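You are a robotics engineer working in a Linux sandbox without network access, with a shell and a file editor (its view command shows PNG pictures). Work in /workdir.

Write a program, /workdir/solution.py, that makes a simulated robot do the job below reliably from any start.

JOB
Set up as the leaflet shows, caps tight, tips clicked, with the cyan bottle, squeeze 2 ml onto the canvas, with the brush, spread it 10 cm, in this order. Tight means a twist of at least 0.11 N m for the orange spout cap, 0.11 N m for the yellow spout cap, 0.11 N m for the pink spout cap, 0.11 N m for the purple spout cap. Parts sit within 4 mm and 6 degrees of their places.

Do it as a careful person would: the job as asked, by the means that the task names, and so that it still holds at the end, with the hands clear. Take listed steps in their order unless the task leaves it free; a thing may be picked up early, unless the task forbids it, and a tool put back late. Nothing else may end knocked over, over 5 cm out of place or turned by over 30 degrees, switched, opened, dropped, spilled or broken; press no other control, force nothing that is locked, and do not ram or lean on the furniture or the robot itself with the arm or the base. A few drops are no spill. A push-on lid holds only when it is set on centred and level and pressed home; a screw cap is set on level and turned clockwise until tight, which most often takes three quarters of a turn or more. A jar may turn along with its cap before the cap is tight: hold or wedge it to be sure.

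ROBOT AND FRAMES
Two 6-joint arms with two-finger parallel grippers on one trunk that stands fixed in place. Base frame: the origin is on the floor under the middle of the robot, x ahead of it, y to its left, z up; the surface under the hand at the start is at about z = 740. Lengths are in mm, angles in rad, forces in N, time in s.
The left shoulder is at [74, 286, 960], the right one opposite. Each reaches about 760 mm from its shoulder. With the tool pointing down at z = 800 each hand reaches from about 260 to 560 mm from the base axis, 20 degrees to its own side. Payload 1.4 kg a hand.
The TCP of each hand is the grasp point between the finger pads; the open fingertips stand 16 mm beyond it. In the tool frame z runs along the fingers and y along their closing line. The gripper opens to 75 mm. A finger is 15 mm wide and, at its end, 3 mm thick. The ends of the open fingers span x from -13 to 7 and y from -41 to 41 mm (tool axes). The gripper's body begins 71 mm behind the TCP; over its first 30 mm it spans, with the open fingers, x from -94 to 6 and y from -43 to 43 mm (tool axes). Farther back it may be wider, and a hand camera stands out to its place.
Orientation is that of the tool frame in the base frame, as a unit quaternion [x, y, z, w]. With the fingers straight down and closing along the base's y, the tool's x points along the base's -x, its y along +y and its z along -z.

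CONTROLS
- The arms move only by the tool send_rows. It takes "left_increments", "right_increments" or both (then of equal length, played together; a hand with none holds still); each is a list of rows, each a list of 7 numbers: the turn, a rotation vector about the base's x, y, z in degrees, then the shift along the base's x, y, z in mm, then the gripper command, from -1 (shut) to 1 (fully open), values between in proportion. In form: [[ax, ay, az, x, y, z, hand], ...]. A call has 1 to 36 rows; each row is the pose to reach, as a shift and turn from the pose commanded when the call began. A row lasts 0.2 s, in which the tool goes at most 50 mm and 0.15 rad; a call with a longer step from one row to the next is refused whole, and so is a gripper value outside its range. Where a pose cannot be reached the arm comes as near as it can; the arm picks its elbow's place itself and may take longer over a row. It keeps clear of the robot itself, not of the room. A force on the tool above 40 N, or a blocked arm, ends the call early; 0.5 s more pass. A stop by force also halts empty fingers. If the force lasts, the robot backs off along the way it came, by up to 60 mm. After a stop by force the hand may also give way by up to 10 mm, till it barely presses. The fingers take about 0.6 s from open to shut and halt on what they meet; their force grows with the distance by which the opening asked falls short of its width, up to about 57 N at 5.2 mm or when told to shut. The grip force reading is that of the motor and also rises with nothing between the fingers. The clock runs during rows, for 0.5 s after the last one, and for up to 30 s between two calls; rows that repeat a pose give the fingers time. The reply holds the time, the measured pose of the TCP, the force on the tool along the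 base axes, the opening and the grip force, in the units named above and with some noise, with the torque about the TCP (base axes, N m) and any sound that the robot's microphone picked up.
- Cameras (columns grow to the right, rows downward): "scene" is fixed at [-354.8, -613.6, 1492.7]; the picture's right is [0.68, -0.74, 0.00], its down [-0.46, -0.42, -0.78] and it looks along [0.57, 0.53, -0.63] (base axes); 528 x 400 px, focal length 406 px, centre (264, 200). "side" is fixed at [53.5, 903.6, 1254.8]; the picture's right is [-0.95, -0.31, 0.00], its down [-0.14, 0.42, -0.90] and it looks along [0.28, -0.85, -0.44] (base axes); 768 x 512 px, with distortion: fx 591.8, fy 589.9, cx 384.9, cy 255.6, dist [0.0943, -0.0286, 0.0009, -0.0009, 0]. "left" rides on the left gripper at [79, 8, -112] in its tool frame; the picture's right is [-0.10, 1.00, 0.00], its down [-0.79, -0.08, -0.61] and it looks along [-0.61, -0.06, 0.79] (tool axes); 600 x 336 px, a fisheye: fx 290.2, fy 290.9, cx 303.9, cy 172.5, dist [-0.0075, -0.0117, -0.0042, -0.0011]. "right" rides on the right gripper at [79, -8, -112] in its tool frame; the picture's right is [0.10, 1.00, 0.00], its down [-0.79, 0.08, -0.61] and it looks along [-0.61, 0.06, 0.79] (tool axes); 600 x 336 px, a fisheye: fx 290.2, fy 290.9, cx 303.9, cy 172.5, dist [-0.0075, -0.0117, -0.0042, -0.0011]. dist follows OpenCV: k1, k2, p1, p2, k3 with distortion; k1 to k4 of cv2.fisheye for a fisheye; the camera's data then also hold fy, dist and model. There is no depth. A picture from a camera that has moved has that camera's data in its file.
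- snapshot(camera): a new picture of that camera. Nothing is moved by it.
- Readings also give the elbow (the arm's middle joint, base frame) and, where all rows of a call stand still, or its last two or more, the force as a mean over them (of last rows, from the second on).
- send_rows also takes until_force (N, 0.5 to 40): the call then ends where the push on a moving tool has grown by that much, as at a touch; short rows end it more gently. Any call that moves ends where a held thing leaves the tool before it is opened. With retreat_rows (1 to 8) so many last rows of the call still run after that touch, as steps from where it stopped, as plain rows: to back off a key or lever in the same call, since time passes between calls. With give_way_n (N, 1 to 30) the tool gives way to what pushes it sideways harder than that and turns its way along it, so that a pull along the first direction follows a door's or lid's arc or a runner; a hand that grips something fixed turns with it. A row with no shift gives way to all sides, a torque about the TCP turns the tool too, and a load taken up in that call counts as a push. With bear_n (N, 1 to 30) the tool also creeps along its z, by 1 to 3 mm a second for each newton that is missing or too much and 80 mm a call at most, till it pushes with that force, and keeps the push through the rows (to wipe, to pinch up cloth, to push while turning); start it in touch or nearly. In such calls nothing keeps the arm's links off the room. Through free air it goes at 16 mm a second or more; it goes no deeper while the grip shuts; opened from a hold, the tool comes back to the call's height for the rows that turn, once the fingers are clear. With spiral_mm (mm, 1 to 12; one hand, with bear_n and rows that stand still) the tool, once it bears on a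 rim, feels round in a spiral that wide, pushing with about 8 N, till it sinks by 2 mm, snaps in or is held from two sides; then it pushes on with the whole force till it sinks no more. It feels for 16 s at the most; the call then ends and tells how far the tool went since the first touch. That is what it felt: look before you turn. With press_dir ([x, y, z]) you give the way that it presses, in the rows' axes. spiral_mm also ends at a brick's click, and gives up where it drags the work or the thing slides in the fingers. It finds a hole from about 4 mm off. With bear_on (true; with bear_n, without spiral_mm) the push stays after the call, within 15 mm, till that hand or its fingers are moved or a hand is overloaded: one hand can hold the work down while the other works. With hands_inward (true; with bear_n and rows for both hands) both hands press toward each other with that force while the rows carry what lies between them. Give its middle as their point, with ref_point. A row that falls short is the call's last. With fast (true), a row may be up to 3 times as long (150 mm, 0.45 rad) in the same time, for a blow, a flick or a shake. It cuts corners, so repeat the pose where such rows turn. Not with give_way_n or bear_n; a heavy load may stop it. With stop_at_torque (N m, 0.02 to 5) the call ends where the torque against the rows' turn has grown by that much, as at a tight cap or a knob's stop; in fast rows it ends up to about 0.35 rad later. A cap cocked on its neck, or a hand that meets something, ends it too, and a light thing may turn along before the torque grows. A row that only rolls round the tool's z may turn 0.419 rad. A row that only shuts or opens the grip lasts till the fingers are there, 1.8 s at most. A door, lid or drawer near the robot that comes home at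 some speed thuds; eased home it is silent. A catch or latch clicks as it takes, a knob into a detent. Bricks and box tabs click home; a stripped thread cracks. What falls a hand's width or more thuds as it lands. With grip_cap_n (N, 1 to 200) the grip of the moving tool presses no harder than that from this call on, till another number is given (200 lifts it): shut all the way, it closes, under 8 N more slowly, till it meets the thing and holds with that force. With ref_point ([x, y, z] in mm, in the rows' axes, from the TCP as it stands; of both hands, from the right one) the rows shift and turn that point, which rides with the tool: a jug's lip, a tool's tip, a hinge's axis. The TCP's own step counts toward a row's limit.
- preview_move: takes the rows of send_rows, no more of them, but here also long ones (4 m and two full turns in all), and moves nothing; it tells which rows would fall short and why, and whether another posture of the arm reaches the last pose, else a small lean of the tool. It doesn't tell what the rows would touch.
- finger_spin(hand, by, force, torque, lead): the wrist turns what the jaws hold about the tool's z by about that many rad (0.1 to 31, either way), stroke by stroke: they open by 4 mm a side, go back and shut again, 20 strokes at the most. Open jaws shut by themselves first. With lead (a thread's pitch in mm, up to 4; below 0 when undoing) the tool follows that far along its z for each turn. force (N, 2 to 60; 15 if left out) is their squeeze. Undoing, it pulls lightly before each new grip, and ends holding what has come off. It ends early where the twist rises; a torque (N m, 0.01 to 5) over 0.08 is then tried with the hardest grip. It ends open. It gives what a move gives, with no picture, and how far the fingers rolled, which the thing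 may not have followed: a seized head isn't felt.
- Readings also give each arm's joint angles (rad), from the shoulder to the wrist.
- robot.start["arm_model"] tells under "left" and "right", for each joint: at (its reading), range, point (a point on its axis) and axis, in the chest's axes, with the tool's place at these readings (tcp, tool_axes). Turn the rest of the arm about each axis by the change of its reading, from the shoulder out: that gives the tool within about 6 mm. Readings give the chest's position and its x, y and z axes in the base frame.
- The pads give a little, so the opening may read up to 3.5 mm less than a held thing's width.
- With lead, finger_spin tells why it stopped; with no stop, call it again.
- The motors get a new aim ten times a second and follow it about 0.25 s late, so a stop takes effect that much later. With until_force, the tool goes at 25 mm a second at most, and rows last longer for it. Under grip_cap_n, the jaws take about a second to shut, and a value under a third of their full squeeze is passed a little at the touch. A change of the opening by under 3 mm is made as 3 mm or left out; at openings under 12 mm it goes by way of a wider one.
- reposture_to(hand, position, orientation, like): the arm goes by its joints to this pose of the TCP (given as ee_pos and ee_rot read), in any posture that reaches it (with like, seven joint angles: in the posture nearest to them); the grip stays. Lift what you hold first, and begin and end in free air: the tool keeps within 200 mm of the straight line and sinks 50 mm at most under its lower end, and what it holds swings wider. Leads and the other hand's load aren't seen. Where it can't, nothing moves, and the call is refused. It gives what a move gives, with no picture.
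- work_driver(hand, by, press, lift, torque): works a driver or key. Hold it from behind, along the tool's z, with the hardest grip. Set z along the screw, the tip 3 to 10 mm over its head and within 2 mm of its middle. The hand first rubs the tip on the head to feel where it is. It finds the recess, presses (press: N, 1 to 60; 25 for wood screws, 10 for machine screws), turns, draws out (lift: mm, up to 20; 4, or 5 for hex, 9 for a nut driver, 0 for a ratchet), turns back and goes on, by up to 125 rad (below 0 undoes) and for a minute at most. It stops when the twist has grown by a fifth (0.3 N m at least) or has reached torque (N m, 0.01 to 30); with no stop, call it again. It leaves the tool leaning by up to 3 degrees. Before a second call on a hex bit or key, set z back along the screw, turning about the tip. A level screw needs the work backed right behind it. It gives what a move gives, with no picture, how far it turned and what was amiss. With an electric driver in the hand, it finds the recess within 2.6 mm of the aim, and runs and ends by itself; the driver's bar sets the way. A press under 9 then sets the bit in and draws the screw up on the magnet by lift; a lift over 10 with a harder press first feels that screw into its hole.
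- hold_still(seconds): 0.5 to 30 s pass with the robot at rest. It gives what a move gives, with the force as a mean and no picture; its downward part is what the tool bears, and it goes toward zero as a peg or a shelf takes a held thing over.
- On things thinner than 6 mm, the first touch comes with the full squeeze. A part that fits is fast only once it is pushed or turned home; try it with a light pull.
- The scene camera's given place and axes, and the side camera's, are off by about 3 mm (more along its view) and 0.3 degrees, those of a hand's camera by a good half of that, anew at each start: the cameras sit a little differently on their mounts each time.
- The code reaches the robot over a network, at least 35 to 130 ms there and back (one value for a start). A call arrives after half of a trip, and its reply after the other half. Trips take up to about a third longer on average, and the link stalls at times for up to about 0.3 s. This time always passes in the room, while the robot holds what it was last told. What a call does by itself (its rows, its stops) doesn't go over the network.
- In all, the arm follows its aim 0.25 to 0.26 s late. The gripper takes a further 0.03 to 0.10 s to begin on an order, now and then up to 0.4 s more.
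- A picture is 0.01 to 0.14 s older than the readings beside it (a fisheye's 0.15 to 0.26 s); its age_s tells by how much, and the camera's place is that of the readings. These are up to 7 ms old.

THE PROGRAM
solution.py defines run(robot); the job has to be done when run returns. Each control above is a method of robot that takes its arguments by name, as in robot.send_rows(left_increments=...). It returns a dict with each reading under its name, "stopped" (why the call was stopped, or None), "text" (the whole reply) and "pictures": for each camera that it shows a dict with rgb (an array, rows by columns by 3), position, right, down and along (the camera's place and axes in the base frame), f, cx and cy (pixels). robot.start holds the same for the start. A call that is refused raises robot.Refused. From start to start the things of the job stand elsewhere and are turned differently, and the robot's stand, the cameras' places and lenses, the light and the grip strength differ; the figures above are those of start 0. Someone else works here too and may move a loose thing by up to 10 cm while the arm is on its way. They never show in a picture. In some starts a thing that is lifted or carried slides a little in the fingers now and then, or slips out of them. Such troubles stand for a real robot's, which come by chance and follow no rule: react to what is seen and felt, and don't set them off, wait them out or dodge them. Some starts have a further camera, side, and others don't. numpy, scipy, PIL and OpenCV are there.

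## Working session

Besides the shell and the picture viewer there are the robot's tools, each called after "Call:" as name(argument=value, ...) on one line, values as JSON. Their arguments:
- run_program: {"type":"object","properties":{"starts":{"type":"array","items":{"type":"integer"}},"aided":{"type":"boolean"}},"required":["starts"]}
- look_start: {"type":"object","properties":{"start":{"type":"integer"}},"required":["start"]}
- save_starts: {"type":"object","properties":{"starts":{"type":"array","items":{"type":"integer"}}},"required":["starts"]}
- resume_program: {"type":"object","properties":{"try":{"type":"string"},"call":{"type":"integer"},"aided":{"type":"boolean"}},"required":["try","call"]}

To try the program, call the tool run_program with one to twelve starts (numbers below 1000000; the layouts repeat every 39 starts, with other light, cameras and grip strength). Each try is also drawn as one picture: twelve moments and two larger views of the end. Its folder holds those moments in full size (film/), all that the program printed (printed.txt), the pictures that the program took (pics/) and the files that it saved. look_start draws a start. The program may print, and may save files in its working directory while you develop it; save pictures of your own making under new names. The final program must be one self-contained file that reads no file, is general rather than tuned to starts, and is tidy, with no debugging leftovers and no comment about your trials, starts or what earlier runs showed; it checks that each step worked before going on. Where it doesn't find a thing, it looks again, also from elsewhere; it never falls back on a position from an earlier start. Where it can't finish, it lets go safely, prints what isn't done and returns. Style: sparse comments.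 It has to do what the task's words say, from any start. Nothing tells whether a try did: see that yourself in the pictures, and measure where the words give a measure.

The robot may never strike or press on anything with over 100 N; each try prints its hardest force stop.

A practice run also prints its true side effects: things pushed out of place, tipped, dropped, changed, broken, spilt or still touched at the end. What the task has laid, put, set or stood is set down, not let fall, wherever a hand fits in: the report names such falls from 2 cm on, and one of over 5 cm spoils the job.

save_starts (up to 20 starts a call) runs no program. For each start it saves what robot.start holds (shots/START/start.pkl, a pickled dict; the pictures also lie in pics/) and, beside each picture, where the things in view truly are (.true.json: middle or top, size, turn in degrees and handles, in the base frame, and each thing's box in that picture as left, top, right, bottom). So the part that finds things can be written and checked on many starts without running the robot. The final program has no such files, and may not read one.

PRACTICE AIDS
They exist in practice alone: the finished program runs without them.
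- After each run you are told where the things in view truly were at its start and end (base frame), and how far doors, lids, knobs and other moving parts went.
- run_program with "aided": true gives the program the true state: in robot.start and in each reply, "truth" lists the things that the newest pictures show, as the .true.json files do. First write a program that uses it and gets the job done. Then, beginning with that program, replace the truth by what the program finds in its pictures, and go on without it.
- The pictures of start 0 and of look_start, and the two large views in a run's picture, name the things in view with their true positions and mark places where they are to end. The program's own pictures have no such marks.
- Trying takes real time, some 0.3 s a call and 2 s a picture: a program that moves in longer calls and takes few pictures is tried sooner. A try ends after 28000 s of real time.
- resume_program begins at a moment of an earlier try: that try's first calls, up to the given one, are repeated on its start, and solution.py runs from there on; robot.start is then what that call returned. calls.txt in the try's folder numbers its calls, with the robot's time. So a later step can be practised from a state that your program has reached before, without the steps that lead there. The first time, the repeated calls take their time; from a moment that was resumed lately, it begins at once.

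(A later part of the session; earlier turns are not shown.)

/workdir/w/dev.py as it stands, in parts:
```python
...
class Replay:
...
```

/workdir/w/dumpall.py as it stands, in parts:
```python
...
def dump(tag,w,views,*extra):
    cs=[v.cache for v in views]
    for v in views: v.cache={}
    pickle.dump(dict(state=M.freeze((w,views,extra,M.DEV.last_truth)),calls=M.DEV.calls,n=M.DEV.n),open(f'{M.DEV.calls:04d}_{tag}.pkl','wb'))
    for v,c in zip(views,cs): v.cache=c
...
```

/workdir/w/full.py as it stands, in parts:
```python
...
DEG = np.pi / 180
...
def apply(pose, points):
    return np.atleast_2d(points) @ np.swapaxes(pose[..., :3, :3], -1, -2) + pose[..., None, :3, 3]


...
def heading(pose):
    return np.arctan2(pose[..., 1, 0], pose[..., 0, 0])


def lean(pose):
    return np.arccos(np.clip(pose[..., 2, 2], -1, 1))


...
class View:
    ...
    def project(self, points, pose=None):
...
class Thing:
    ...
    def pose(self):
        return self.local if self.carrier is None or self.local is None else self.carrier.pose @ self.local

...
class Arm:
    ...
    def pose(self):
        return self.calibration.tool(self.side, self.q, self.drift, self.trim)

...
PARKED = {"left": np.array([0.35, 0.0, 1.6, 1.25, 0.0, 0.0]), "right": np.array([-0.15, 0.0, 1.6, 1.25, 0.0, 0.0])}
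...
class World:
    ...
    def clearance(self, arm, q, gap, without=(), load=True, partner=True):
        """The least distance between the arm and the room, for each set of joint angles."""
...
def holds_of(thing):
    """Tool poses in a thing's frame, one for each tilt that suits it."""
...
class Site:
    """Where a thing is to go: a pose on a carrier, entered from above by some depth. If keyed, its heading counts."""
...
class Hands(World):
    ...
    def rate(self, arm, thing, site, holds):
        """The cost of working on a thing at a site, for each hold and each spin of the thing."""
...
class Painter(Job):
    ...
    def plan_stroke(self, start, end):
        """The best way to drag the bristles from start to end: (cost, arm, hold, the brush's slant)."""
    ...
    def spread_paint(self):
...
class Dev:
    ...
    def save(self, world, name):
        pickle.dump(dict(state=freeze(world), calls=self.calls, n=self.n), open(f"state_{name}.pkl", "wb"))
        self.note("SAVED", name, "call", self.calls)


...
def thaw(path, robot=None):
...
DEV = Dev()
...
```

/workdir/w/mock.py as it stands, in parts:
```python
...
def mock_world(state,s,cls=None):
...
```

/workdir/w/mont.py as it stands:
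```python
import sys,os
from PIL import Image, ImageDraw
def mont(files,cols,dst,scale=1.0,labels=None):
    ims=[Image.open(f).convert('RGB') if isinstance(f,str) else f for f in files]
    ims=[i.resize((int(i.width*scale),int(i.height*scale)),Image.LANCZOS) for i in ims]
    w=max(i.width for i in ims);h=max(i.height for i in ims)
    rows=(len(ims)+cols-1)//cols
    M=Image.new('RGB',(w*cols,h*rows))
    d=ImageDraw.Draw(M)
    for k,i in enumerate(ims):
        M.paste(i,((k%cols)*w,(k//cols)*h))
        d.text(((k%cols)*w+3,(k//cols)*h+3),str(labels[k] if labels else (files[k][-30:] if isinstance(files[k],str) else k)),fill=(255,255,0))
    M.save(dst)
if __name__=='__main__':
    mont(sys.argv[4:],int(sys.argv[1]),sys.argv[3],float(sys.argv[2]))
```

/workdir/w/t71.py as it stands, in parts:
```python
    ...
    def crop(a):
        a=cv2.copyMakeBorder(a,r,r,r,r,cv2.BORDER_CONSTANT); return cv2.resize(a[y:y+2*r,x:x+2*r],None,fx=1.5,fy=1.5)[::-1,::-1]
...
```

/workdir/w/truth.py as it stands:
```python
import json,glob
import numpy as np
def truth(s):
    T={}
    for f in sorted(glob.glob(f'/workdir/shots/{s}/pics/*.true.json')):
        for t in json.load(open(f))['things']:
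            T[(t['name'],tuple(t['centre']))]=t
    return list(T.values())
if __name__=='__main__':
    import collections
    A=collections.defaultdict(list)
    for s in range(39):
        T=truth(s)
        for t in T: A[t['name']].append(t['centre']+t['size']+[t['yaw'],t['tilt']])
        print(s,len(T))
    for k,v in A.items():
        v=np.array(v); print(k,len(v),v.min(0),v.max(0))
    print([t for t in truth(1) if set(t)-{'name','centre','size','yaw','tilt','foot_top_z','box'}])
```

View /workdir/w/a.png

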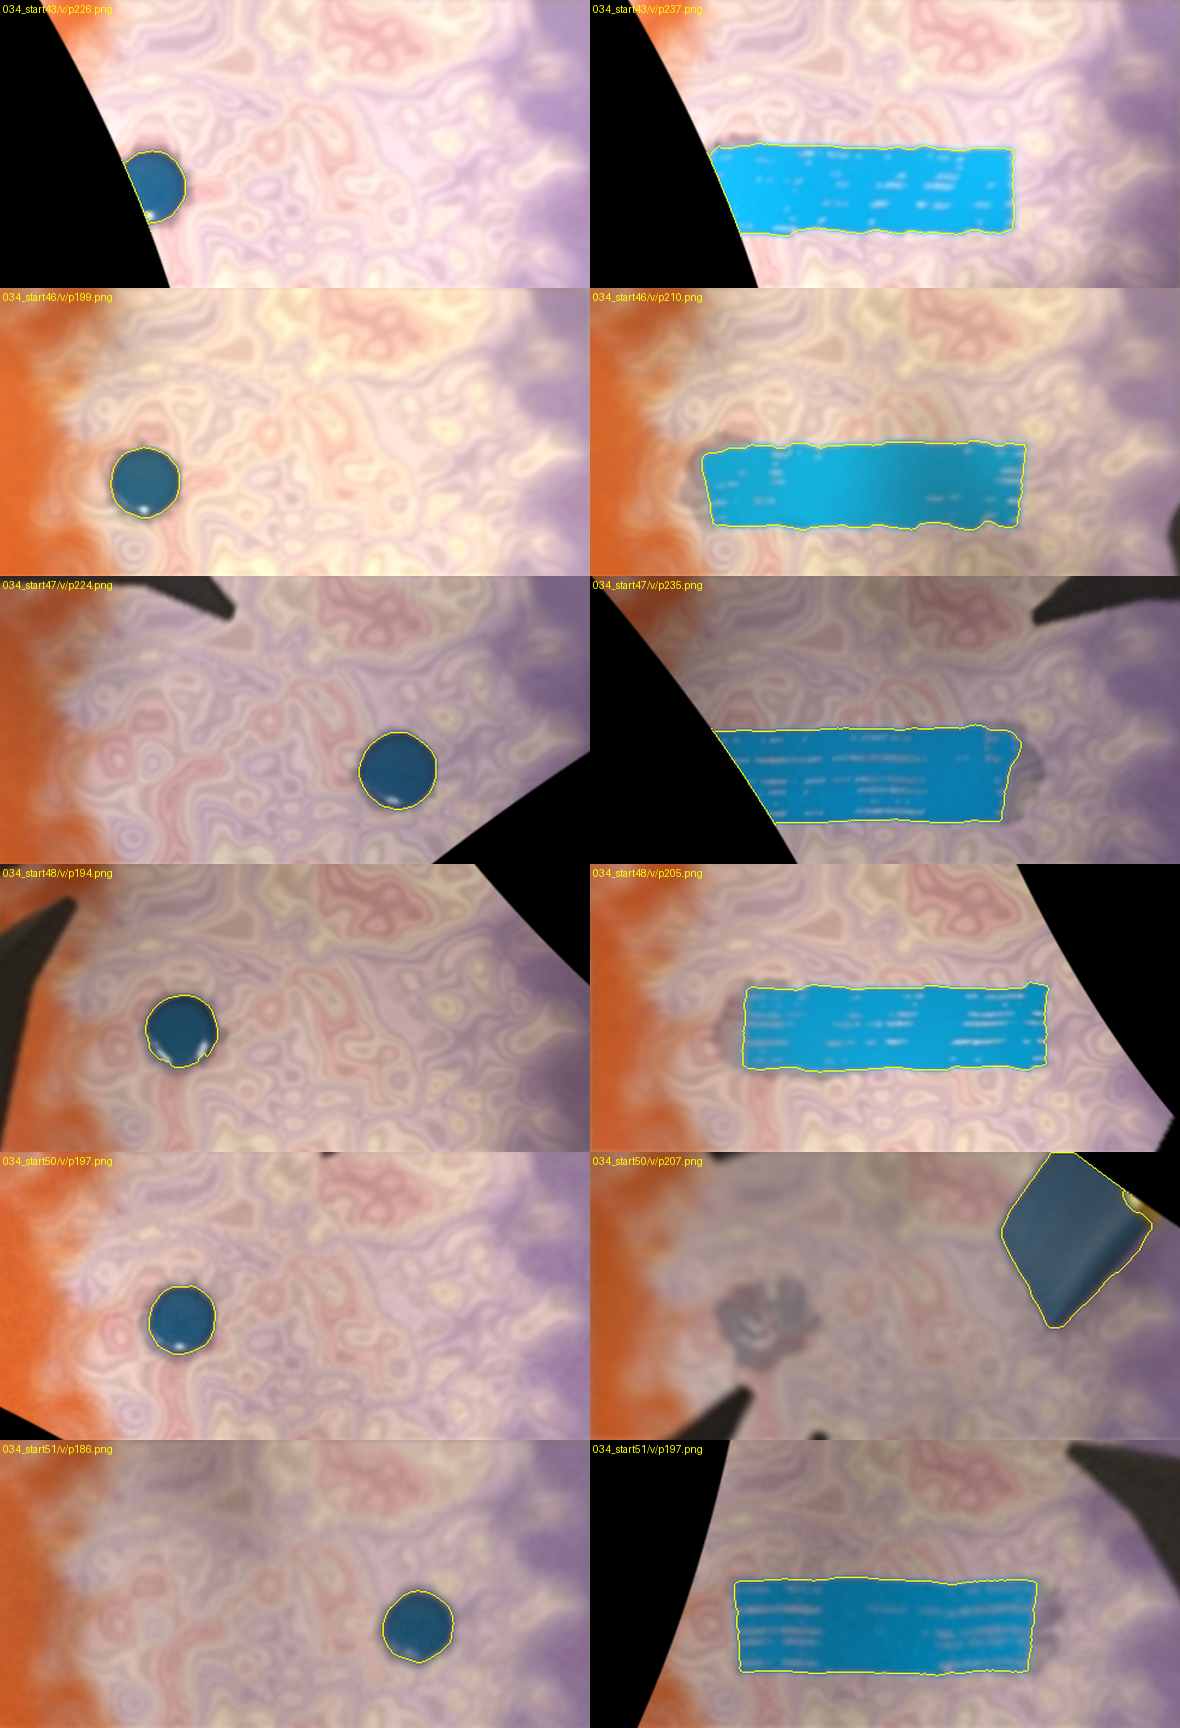

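```bash
cd /workdir/runs; for d in 02[2-9]_* 03*; do if grep -q SMEAR $d/log.txt 2>/dev/null; then echo "$d $(grep 'measured brush' $d/log.txt | awk '{print $NF=="" ? "" : ""; for(i=1;i<=NF;i++) if($i=="lean") printf "%s ", $(i+1)}' | tr -d '\n') $(grep -h SMEAR $d/log.txt | awk '{print $NF}' | tr '\n' ' ')"; fi; done; grep -n -A14 '"brush":' /workdir/w/src/c_things.py | head -50; cat /workdir/w/mock.py | head -50
```

```text
024_start0 20.91 21.68 0.63  1.67] 1.39] 
024_start1 38.96 39.58 0.98  1.45] 1.52] 
024_start3 29.58 29.44 1.36  -2.06] -1.95] 
024_start36 22.54 21.37 0.44  0.25] 0.01] 
024_start6 21.62 21.51 0.46  1.21] 1.14] 
025_start17 18.67 21.20 0.24  122.29 
025_start18 26.86 29.36 1.47  116.95 
025_start19 21.47 21.06 0.97  114.35 
025_start20 24.48 21.10 3.46  128.16 
025_start21 22.71 21.77 0.81  122.12 
025_start22 20.58 21.79 1.00  122.04 
025_start24 22.08 21.57 0.50  118.73 
025_start26 22.21 21.33 5.85  118.31 
029_start14 21.36 21.31 0.09 21.48 21.30 0.57 21.44 21.29 0.49 21.46 20.65 0.22 21.85 21.68 0.70  0.00 0.00 0.00 0.00 0.00 
029_start17 21.85 21.65 0.19 21.21 21.87 0.35 21.27 21.56 0.39 21.73 21.72 0.24 21.36 21.59 0.35  87.69 97.69 97.69 97.69 98.19 
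029_start25 20.94 21.52 0.65  114.78 
029_start26 21.88 21.94 0.61  121.54 
029_start28 21.88 21.32 0.62  115.54 
029_start3 21.11 21.42 0.21 20.90 21.62 0.32 21.07 21.44 0.64 20.88 21.65 0.53 20.83 21.52 0.33  0.00 0.00 0.00 0.00 0.00 
034_start43 21.34 21.55 0.98  111.33 
034_start46 21.45 21.39 0.37  121.24 
034_start47 21.86 22.16 1.07  115.26 
034_start48 21.87 21.90 0.52  115.48 
034_start50 39.83 38.36 1.86 0.52 0.06  158.20 
034_start51 21.49 21.67 2.00  114.14 
53:    if kind == "brush":
54-        return [oval_bar([(-88, 4, 3), (-84, 8.5, 5), (-74, 11, 6), (-55, 12.2, 6.5), (-35, 11.2, 6.3), (0, 8.2, 5.5)], paint),
55-                oval_bar([(0, 8.2, 5.5), (34, 18.5, 6.5)], paint), oval_bar([(34, 20, 7.5), (70, 20, 7.5)], "yellow"),
56-                block((70, 122), (-19.5, 19.5), (2, 13))]
57-    if kind == "stand":
58-        return [block((-45, 45), (53, 75), (0, 50)), block((-45, 45), (-75, -53), (0, 50)), block((-28, 28), (-53, 53), (0, 8))]
59-    return [block((-87, 167), (-175, 175), (TABLE, MAT)), block((95, 167), (-175, 175), (MAT, RACK_TOP))]
60-
61-
62-# The height is that of the fingers' lowest corner; squeeze and weight are in N.
63-Grip = namedtuple("Grip", "width height squeeze weight")
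64-GRIPS = {"riser": Grip(35.5, 46.0, 25.0, 0.1), "bottle": Grip(23.6, 97.0, 30.0, 1.0), "cap": Grip(32.0, 2.5, 30.0, 0.0),
65-         "spout": Grip(6.4, 32.0, 20.0, 0.0), "tip": Grip(13.0, 8.0, 200.0, 0.0), "cup": Grip(47.5, 42.0, 6.0, 0.1),
66:         "squeeze bottle": Grip(45.0, 52.0, 16.0, 1.0), "canvas": Grip(18.0, 0.0, 200.0, 1.0), "brush": Grip(20.0, 1.5, 200.0, 0.2)}
67-# The squeeze that holds the cyan bottle on its side and lets no paint out.
68-LIGHT = 2.0
69-
70-
71-class Thing:
72-    """A part of the kit. It rides on its carrier (the tray, a hand or another thing), if it has one."""
73-
74-    def __init__(self, name, kind, paint=None, pieces=None):
75-        self.name, self.kind, self.paint, self.grip = name, kind, paint, GRIPS.get(kind)
76-        self.pieces = pieces or pieces_of(kind, paint)
77-        self.points = np.vstack([piece.points for piece in self.pieces])
78-        self.middle = (self.points.min(0) + self.points.max(0)) / 2
79-        self.radius = norm(self.points - self.middle).max()
80-        self.carrier, self.local, self.doubt, self.home, self.site = None, None, None, None, None
--
82:        self.fold = {"riser": 4, "canvas": 1, "brush": 1}.get(kind, 36)
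83-        self.convincing = 0.3 if kind == "cup" else 0.45
84-        self.lost = True
85-
86-    @property
87-    def pose(self):
88-        return self.local if self.carrier is None or self.local is None else self.carrier.pose @ self.local
89-
90-    @property
91-    def upright(self):
92-        return self.local is None or lean(self.pose) < 45 * DEG
93-
94-    def attitudes(self):
95-        """The poses in which the thing can rest at the origin."""
96:        angles = {"riser": [95.3], "cup": [85.2], "cap": [90, 120], "canvas": [], "brush": []}.get(self.kind, [90])
97-        return [np.eye(4)] + [shift(0, 0, -apply(pose, self.points)[:, 2].min()) @ pose for pose in turn("y", np.array(angles) * DEG)]
98-
99-    def bare(self):
100-        """The same shape, to be told by any edges along its unpainted pieces."""
101-        return Thing(self.name, self.kind, pieces=[Piece(piece.points, None if piece.paint else "plain", piece.inlay) for piece in self.pieces])
102-
import sys
extra=sys.argv[1:]
from dev import *
import full
class Mock:
    class Refused(Exception): pass
    def __init__(self,start):
        self.start=start; self.t=0; self.w=None; self.n=0
        self.pose={s:rigid(start[s+'_ee_pos'],Rotation.from_quat(start[s+'_ee_rot']).as_matrix()) for s in FEET}; self.gap={s:75. for s in FEET}
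    def reply(self):
        r=dict(t=self.t,stopped=None,text='heard: snap',pictures={})
        for a in self.w.arms:
            s=a.side; P=FEET[s]@links(a.goal)[-1]
            r.update({s+'_ee_pos':P[:3,3],s+'_ee_rot':Rotation.from_matrix(P[:3,:3]).as_quat(),s+'_finger_gap':self.gap[s],s+'_grip_force':0,s+'_ft_force':[0,0,0],s+'_wrist_torque':[0,0,0]})
        return r
    def send_rows(self,**kw):
        for a in self.w.arms:
            rows=kw.get(a.side+'_increments')
            if rows:
                R=np.array(rows); assert len(R)<=36 and np.abs(R[:,6]).max()<=1 and np.isfinite(R).all()
                P=nudged(np.eye(4),np.vstack([np.zeros(6),np.c_[R[:,3:6],R[:,:3]*DEG]])); d=difference(P[1:],P[:-1])
                assert norm(d[:,:3]).max()<=50 and norm(d[:,3:]).max()<=0.15,(norm(d[:,:3]).max(),norm(d[:,3:]).max())
                self.t+=0.2*len(R)+0.65; g=(R[-1,6]+1)*37.5
                near=[t for t in self.w.things if t.local is not None and t.distance(a.pose[None,:3,3]+8*a.pose[:3,2])[0]<4]
                if near: g=max(g,GRIPS[min(near,key=lambda t:t.distance(a.pose[None,:3,3]+8*a.pose[:3,2])[0]).kind][0]-1)
                self.gap[a.side]=g
        return self.reply()
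    def hold_still(self,seconds): self.t+=seconds; return self.reply()
    def snapshot(self,camera):
        r=self.reply(); p=dict(self.start['pictures'][camera]); self.n+=1
        if camera in FEET:
            a=self.w.arms[camera=='right']; C=FEET[camera]@links(a.q)[-1]@MOUNTS[camera]
            p.update(position=C[:3,3],right=C[:3,0],down=C[:3,1],along=C[:3,2])
        p['rgb']=np.full_like(p['rgb'],128); r['pictures']={camera:p}; return r
def mock_world(state,s,cls=None):
    os.makedirs('/tmp/mock',exist_ok=True); m=Mock(load(s)); w=thaw(state,m); w.__class__=cls or Painter; m.w=w; os.chdir('/tmp/mock')
    c=w.calibration
    if len(c.x)==57:
        n=Calibration(); keep=np.r_[0:21,24:30,30:51,54:63]; n.x[[21,22,23,51,52,53]]=0; n.x[keep]=c.x; n.covariance[np.ix_(keep,keep)]=c.covariance; c.x,c.covariance=n.x,n.covariance
    w.deepest=getattr(w,'deepest',155)
    for t in w.things:
        n=Thing(t.name,t.kind,t.paint); keep={k:getattr(t,k) for k in('carrier','local','doubt','lost')}; t.__dict__.update(n.__dict__); t.__dict__.update(keep)
    for a in w.arms: a.held_gap=0
    DEV.both=DEV.torque=DEV.patch=lambda *a:None
    full.track=lambda t,d,v,o:(t.pose,d*0.01); full.World.place_view=lambda self,v:False; full.likeness=lambda *a:(0.9,50); DEV.draw=lambda *a,**k:None; DEV.save=lambda *a:None
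    return w,m
```

```bash
cd /workdir/runs; ls 024_start1/v/p*.png 024_start3/v/p*.png 025_start18/v/p*.png 029_start17/v/p*.png| tr '\n' ' '; grep -hE "SMEAR|smear|TROUBLE" 024_start1/log.txt 024_start3/log.txt 029_start17/log.txt| tail -12 | cut -c1-150
cat > /workdir/w/t90.py <<'EOF'
from mock import *
w,m=mock_world('/workdir/runs/034_start50/state_finding_the_paint.pkl',50%39)
start,end=apply(w.canvas.pose,[w.spot-15*w.way,w.spot+118*w.way])
cost,arm,hold,slant=w.plan_stroke(start,end)
print(cost,arm.side,180-lean(hold)/DEG,heading(slant)/DEG,lean(slant)/DEG,w.brush.pose[:3,3],heading(w.brush.pose)/DEG)
holds=holds_of(w.brush)
for a in w.arms: print(a.side,w.rate(a,w.brush,Site(None,w.brush.pose),holds)[:,0])
print(180-lean(holds)/DEG)
EOF
cd /workdir/w; python t90.py
```

```text
024_start1/v/p053.png 024_start1/v/p054.png 024_start1/v/p061.png 024_start1/v/p066.png 024_start3/v/p054.png 024_start3/v/p055.png 024_start3/v/p056.png 024_start3/v/p065.png 024_start3/v/p070.png 025_start18/v/p203.png 025_start18/v/p204.png 025_start18/v/p217.png 029_start17/v/p224.png 029_start17/v/p238.png 029_start17/v/p250.png 029_start17/v/p262.png 029_start17/v/p274.png 029_start17/v/p286.png [596 t1525 c157] TROUBLE the yellow tip cannot be reached
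[683 t1713 c170] TROUBLE the cyan bottle slipped from the fingers
[762 t1891 c182] SMEAR 87.69
[762 t1891 c182] TROUBLE the paint is not spread far enough
[797 t1971 c187] SMEAR 97.69
[797 t1971 c187] TROUBLE the paint is not spread far enough
[832 t2051 c192] SMEAR 97.69
[832 t2051 c192] TROUBLE the paint is not spread far enough
[867 t2132 c197] SMEAR 97.69
[867 t2132 c197] TROUBLE the paint is not spread far enough
[902 t2212 c202] SMEAR 98.19
[902 t2212 c202] TROUBLE the paint is not spread far enough
1.688140513404123 left 8.000000000000028 119.99999999999999 40.00000000000001 [309.12  -4.53 740.44] 89.66531530696741
left [ inf  inf  inf  inf  inf  inf  inf  inf  inf  inf  inf  inf 1.   0.63 0.53 0.53 0.6  0.71 0.87 1.08 1.25 1.38 1.53  inf]
right [1.23 0.99 0.58 0.56 0.64 0.75 0.88 1.02 1.16 1.29 1.43 4.86  inf  inf  inf  inf  inf  inf  inf  inf  inf  inf  inf  inf]
[16.  8.  0.  8. 16. 24. 31. 37. 42. 46. 50. 55. 16.  8.  0.  8. 16. 24. 31. 37. 42. 46. 50. 55.]
```

```bash
cd /workdir/runs; python /workdir/w/mont.py 2 1.0 /workdir/w/a.png 024_start1/v/p061.png 024_start1/v/p066.png 024_start3/v/p065.png 024_start3/v/p070.png 025_start18/v/p217.png 029_start17/v/p238.png; grep -E "^\[(59[4-9]|60[0-9]|61[01]) " 034_start50/log.txt | grep -E "gauge|TEXT" | cut -c1-200
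```

```text
[598 t1509 c154]    gauge brush [-1.17  0.39  0.35  0.22 -0.33 -0.26] [0.85 0.74 0.76 0.27 0.26 0.26]
[598 t1509 c154]    gauge right [ 0.1   1.17 -0.03  0.06  0.02  0.11] [0.7  0.62 0.65 0.15 0.15 0.15]
[598 t1509 c154]    gauge left [-0.1  -1.17  0.03 -0.04 -0.02 -0.02] [0.7  0.62 0.65 0.15 0.15 0.15]
[606 t1525 c156]    gauge brush [-1.3   0.68  0.75  0.73  0.24 -0.08] [0.86 0.74 0.76 0.27 0.26 0.25]
[606 t1525 c156]    gauge right [ 0.06  0.97 -0.24  0.05  0.05  0.08] [0.7  0.62 0.65 0.15 0.14 0.15]
[606 t1525 c156]    gauge left [-0.06 -0.97  0.24 -0.05 -0.03 -0.01] [0.7  0.62 0.65 0.15 0.15 0.15]
```

View /workdir/w/a.png

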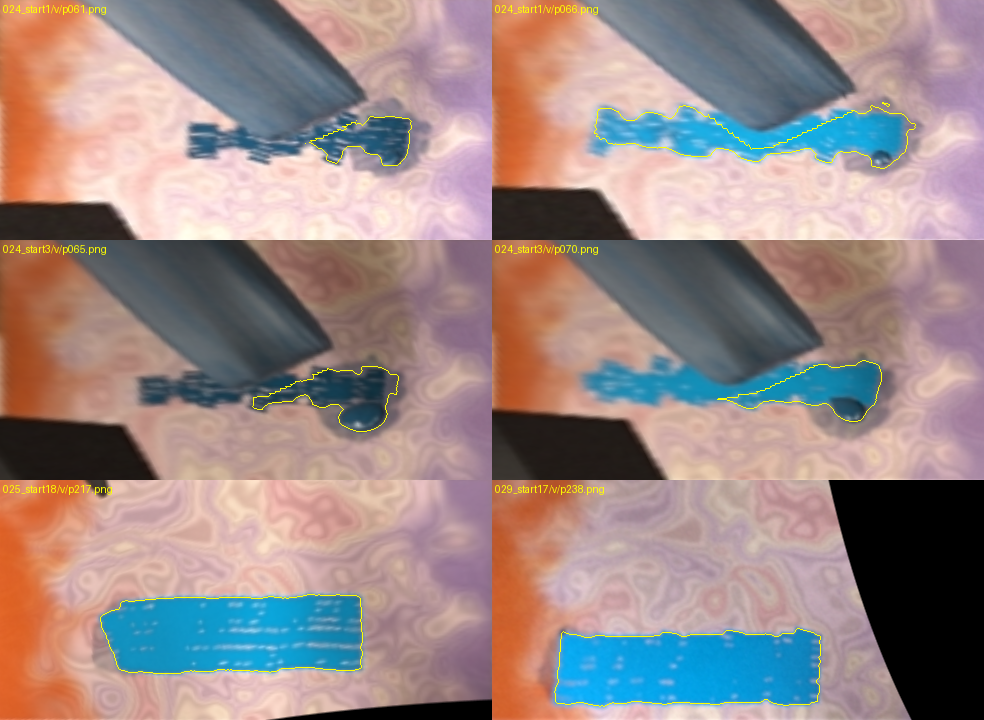

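```bash
cd /workdir/w; sed -n 60,120p dev.py; grep -n "class Replay" *.py | head
```

```text
    tray=Thing('tray','tray'); tray.put(T); known=[tray]; K=kit(); TT=true_things(s) if s is not None else []
    def allowed(p):
        x,y,_=apply(inverse(T),p)[0]; return -200<x<330 and -680<y<600 and not(-87<x and abs(y)<175)
    res=[]
    for t in K:
        t0=time.time(); r=find(t,V,790. if t.kind=='canvas' else TABLE,known,allowed)
        if r is None: res.append((t.name,0,None,None)); verbose and print(t.name,'NONE'); continue
        if r[0]>0.3: t.put(r[1]); t.doubt=r[2]; known.append(t)
        c=[u for u in TT if u.kind==t.kind and u.paint==t.paint]; e=None
        if c:
            P=true_tray(s)@inverse(T)@r[1]; u=min(c,key=lambda u:norm(u.pose[:2,3]-P[:2,3])); e=np.r_[P[:3,3]-u.pose[:3,3],wrap(heading(P)-heading(u.pose),np.pi/2)/DEG if t.kind in HEADINGS else 0]
        res.append((t.name,r[0],r[1],e))
        if verbose: print(t.name.ljust(14),'%.2f'%r[0],r[1][:3,3].round(1),'%.0f'%(heading(r[1])/DEG),e,np.sqrt(r[2].diagonal()[:2]),'%.2fs'%(time.time()-t0))
    return known,res
import time

def replies(run):
    out=[]
    with open(f'/workdir/runs/{run}/replies.pkl','rb') as f:
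        while True:
            try: out.append(pickle.load(f))
            except EOFError: break
    return out
class Replay:
    class Refused(Exception): pass
    def __init__(self,run,skip=0):
        self.R=replies(run); self.start=self.R[0][2]; self.i=1+skip
    def __getattr__(self,name):
        if name.startswith('__'): raise AttributeError(name)
        def call(**kw):
            n,k,r=self.R[self.i]; self.i+=1; assert n==name,(n,name,self.i)
            r=dict(r); r['pictures']={c:dict(p,rgb=cv2.imdecode(p['rgb'],1)) for c,p in r['pictures'].items()}
            return r
        return call
import full, os
def replay_survey(run):
    os.makedirs('/tmp/rp',exist_ok=True); os.chdir('/tmp/rp'); keep=[]
    w=World(Replay(run)); DEV.surveyed=lambda w,v: keep.extend(v); w.survey(); os.chdir('/workdir/w'); return w,keep
def views_of(run,state,skip=lambda i:False):
    """all hand views of a run, placed with the calibration of a saved state"""
    w=thaw(f'/workdir/runs/{state}'); out=[]; gap={}
    for t in w.things: t.local=None
    for i,(n,k,r) in enumerate(replies(run)):
        for s in FEET: gap[s]=r.get(s+'_finger_gap',gap.get(s))
        if n=='snapshot' and k['camera'] in FEET and not skip(i):
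            s=k['camera']; p=r['pictures'][s]; p=dict(p,rgb=cv2.imdecode(p['rgb'],1))
            q=solve_joints(inverse(FEET[s])@View.stated_pose(p)@inverse(MOUNTS[s])); pose,doubt=w.calibration.expect(s,q,0*q)
            v=View(p,pose,doubt+spread(.7,.1)); v.clear&=1-v.silhouette(finger_hulls(gap[s]),3,w.calibration.mount(s)); v.white=w.white[s]; v.side=s; v.call=i; v.gap=gap[s]; v.q=q
            f=fit_camera(v,w.tray.pose); v.share=0 if f is None else f[3]
            if v.share>0.5: v.pose=f[0]
            v.cache={}; out.append(v)
    return w,out
dev.py:83:class Replay:
dump.py:11:class Replay:
dumpall.py:11:class Replay:
dumpv.py:11:class Replay:
```

```bash
cd /workdir/w; cat > t91.py <<'EOF'
from dev import *
import traceback
run='034_start50'
os.makedirs('/tmp/rp',exist_ok=True); os.chdir('/tmp/rp')
R=Replay(run); w=thaw(f'/workdir/runs/{run}/state_finding_the_paint.pkl',R); R.i=1+DEV.calls
sd=w.set_down
def set_down(arm,site):
    try: return sd(arm,site)
    except Failed as e:
        print('FAILED',e,[ (f.name,f.lineno) for f in traceback.extract_tb(e.__traceback__)]); 
        for a in w.arms: print(a.side,a.q,a.pose[:3,3],w.clearance(a,a.q[None],a.gap),w.clearance(a,a.q[None],a.gap,partner=False))
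        print('parked',w.clearance(w.arms[1],PARKED['right'][None],10))
        raise
w.set_down=set_down
g=w.gauge; V=[]
def gauge(d,views): g(d,views); V.append([(v,w.brush.pose.copy()) for v in views])
w.gauge=gauge
w.spread_paint()
pickle.dump([[(v.rgb,v.pose,b) for v,b in x] for x in V],open('/tmp/V.pkl','wb'))
ims=[]
for x in V[:2]:
    v,b=x[0]; S=3
    im=Image.fromarray(v.rgb).resize((600*S,336*S),Image.BICUBIC); d=ImageDraw.Draw(im)
    P=np.vstack([apply(b,w.brush.pieces[3].points),apply(b,w.brush.pieces[2].points)]+[apply(w.canvas.pose,np.linspace(a,c,40)) for a,c in (((-63.5,-127,17.6),(-63.5,127,17.6)),((63.5,-127,17.6),(63.5,127,17.6)),((-63.5,127,17.6),(63.5,127,17.6)))])
    for px,py in (v.project(P)+.5)*S-.5: d.ellipse((px-1.5,py-1.5,px+1.5,py+1.5),fill=(0,255,0))
    ims.append(im.rotate(180).crop((400,100,1700,1008)))
ims[0].save('/workdir/w/a.png')
EOF
python t91.py; grep -E "^\[(596|597|598|605|606) " ../runs/034_start50/log.txt | grep -E "tray|view" | cut -c1-200
```

```text
FAILED no free way for the arm [('set_down', 8), ('set_down', 1750), ('bring', 1691), ('travel', 1477), ('travel', 1480)]
left [-0.7   0.64  1.28  0.44 -0.28  0.24] [467.32 -98.43 950.75] [16.89] [23.81]
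right [ 1.21  0.85  1.34  1.06 -0.79 -0.88] [341.64  31.22 872.44] [16.89] [32.79]
parked [164.48]
[597 t1509 c154] view 199 right - tray [433.15  49.16  -0.07]
[598 t1509 c154] view 200 left - tray [433.15  49.16  -0.07]
[605 t1525 c155] view 203 right - tray [433.15  49.16  -0.07]
[606 t1525 c155] view 204 left - tray [433.15  49.16  -0.07]
```

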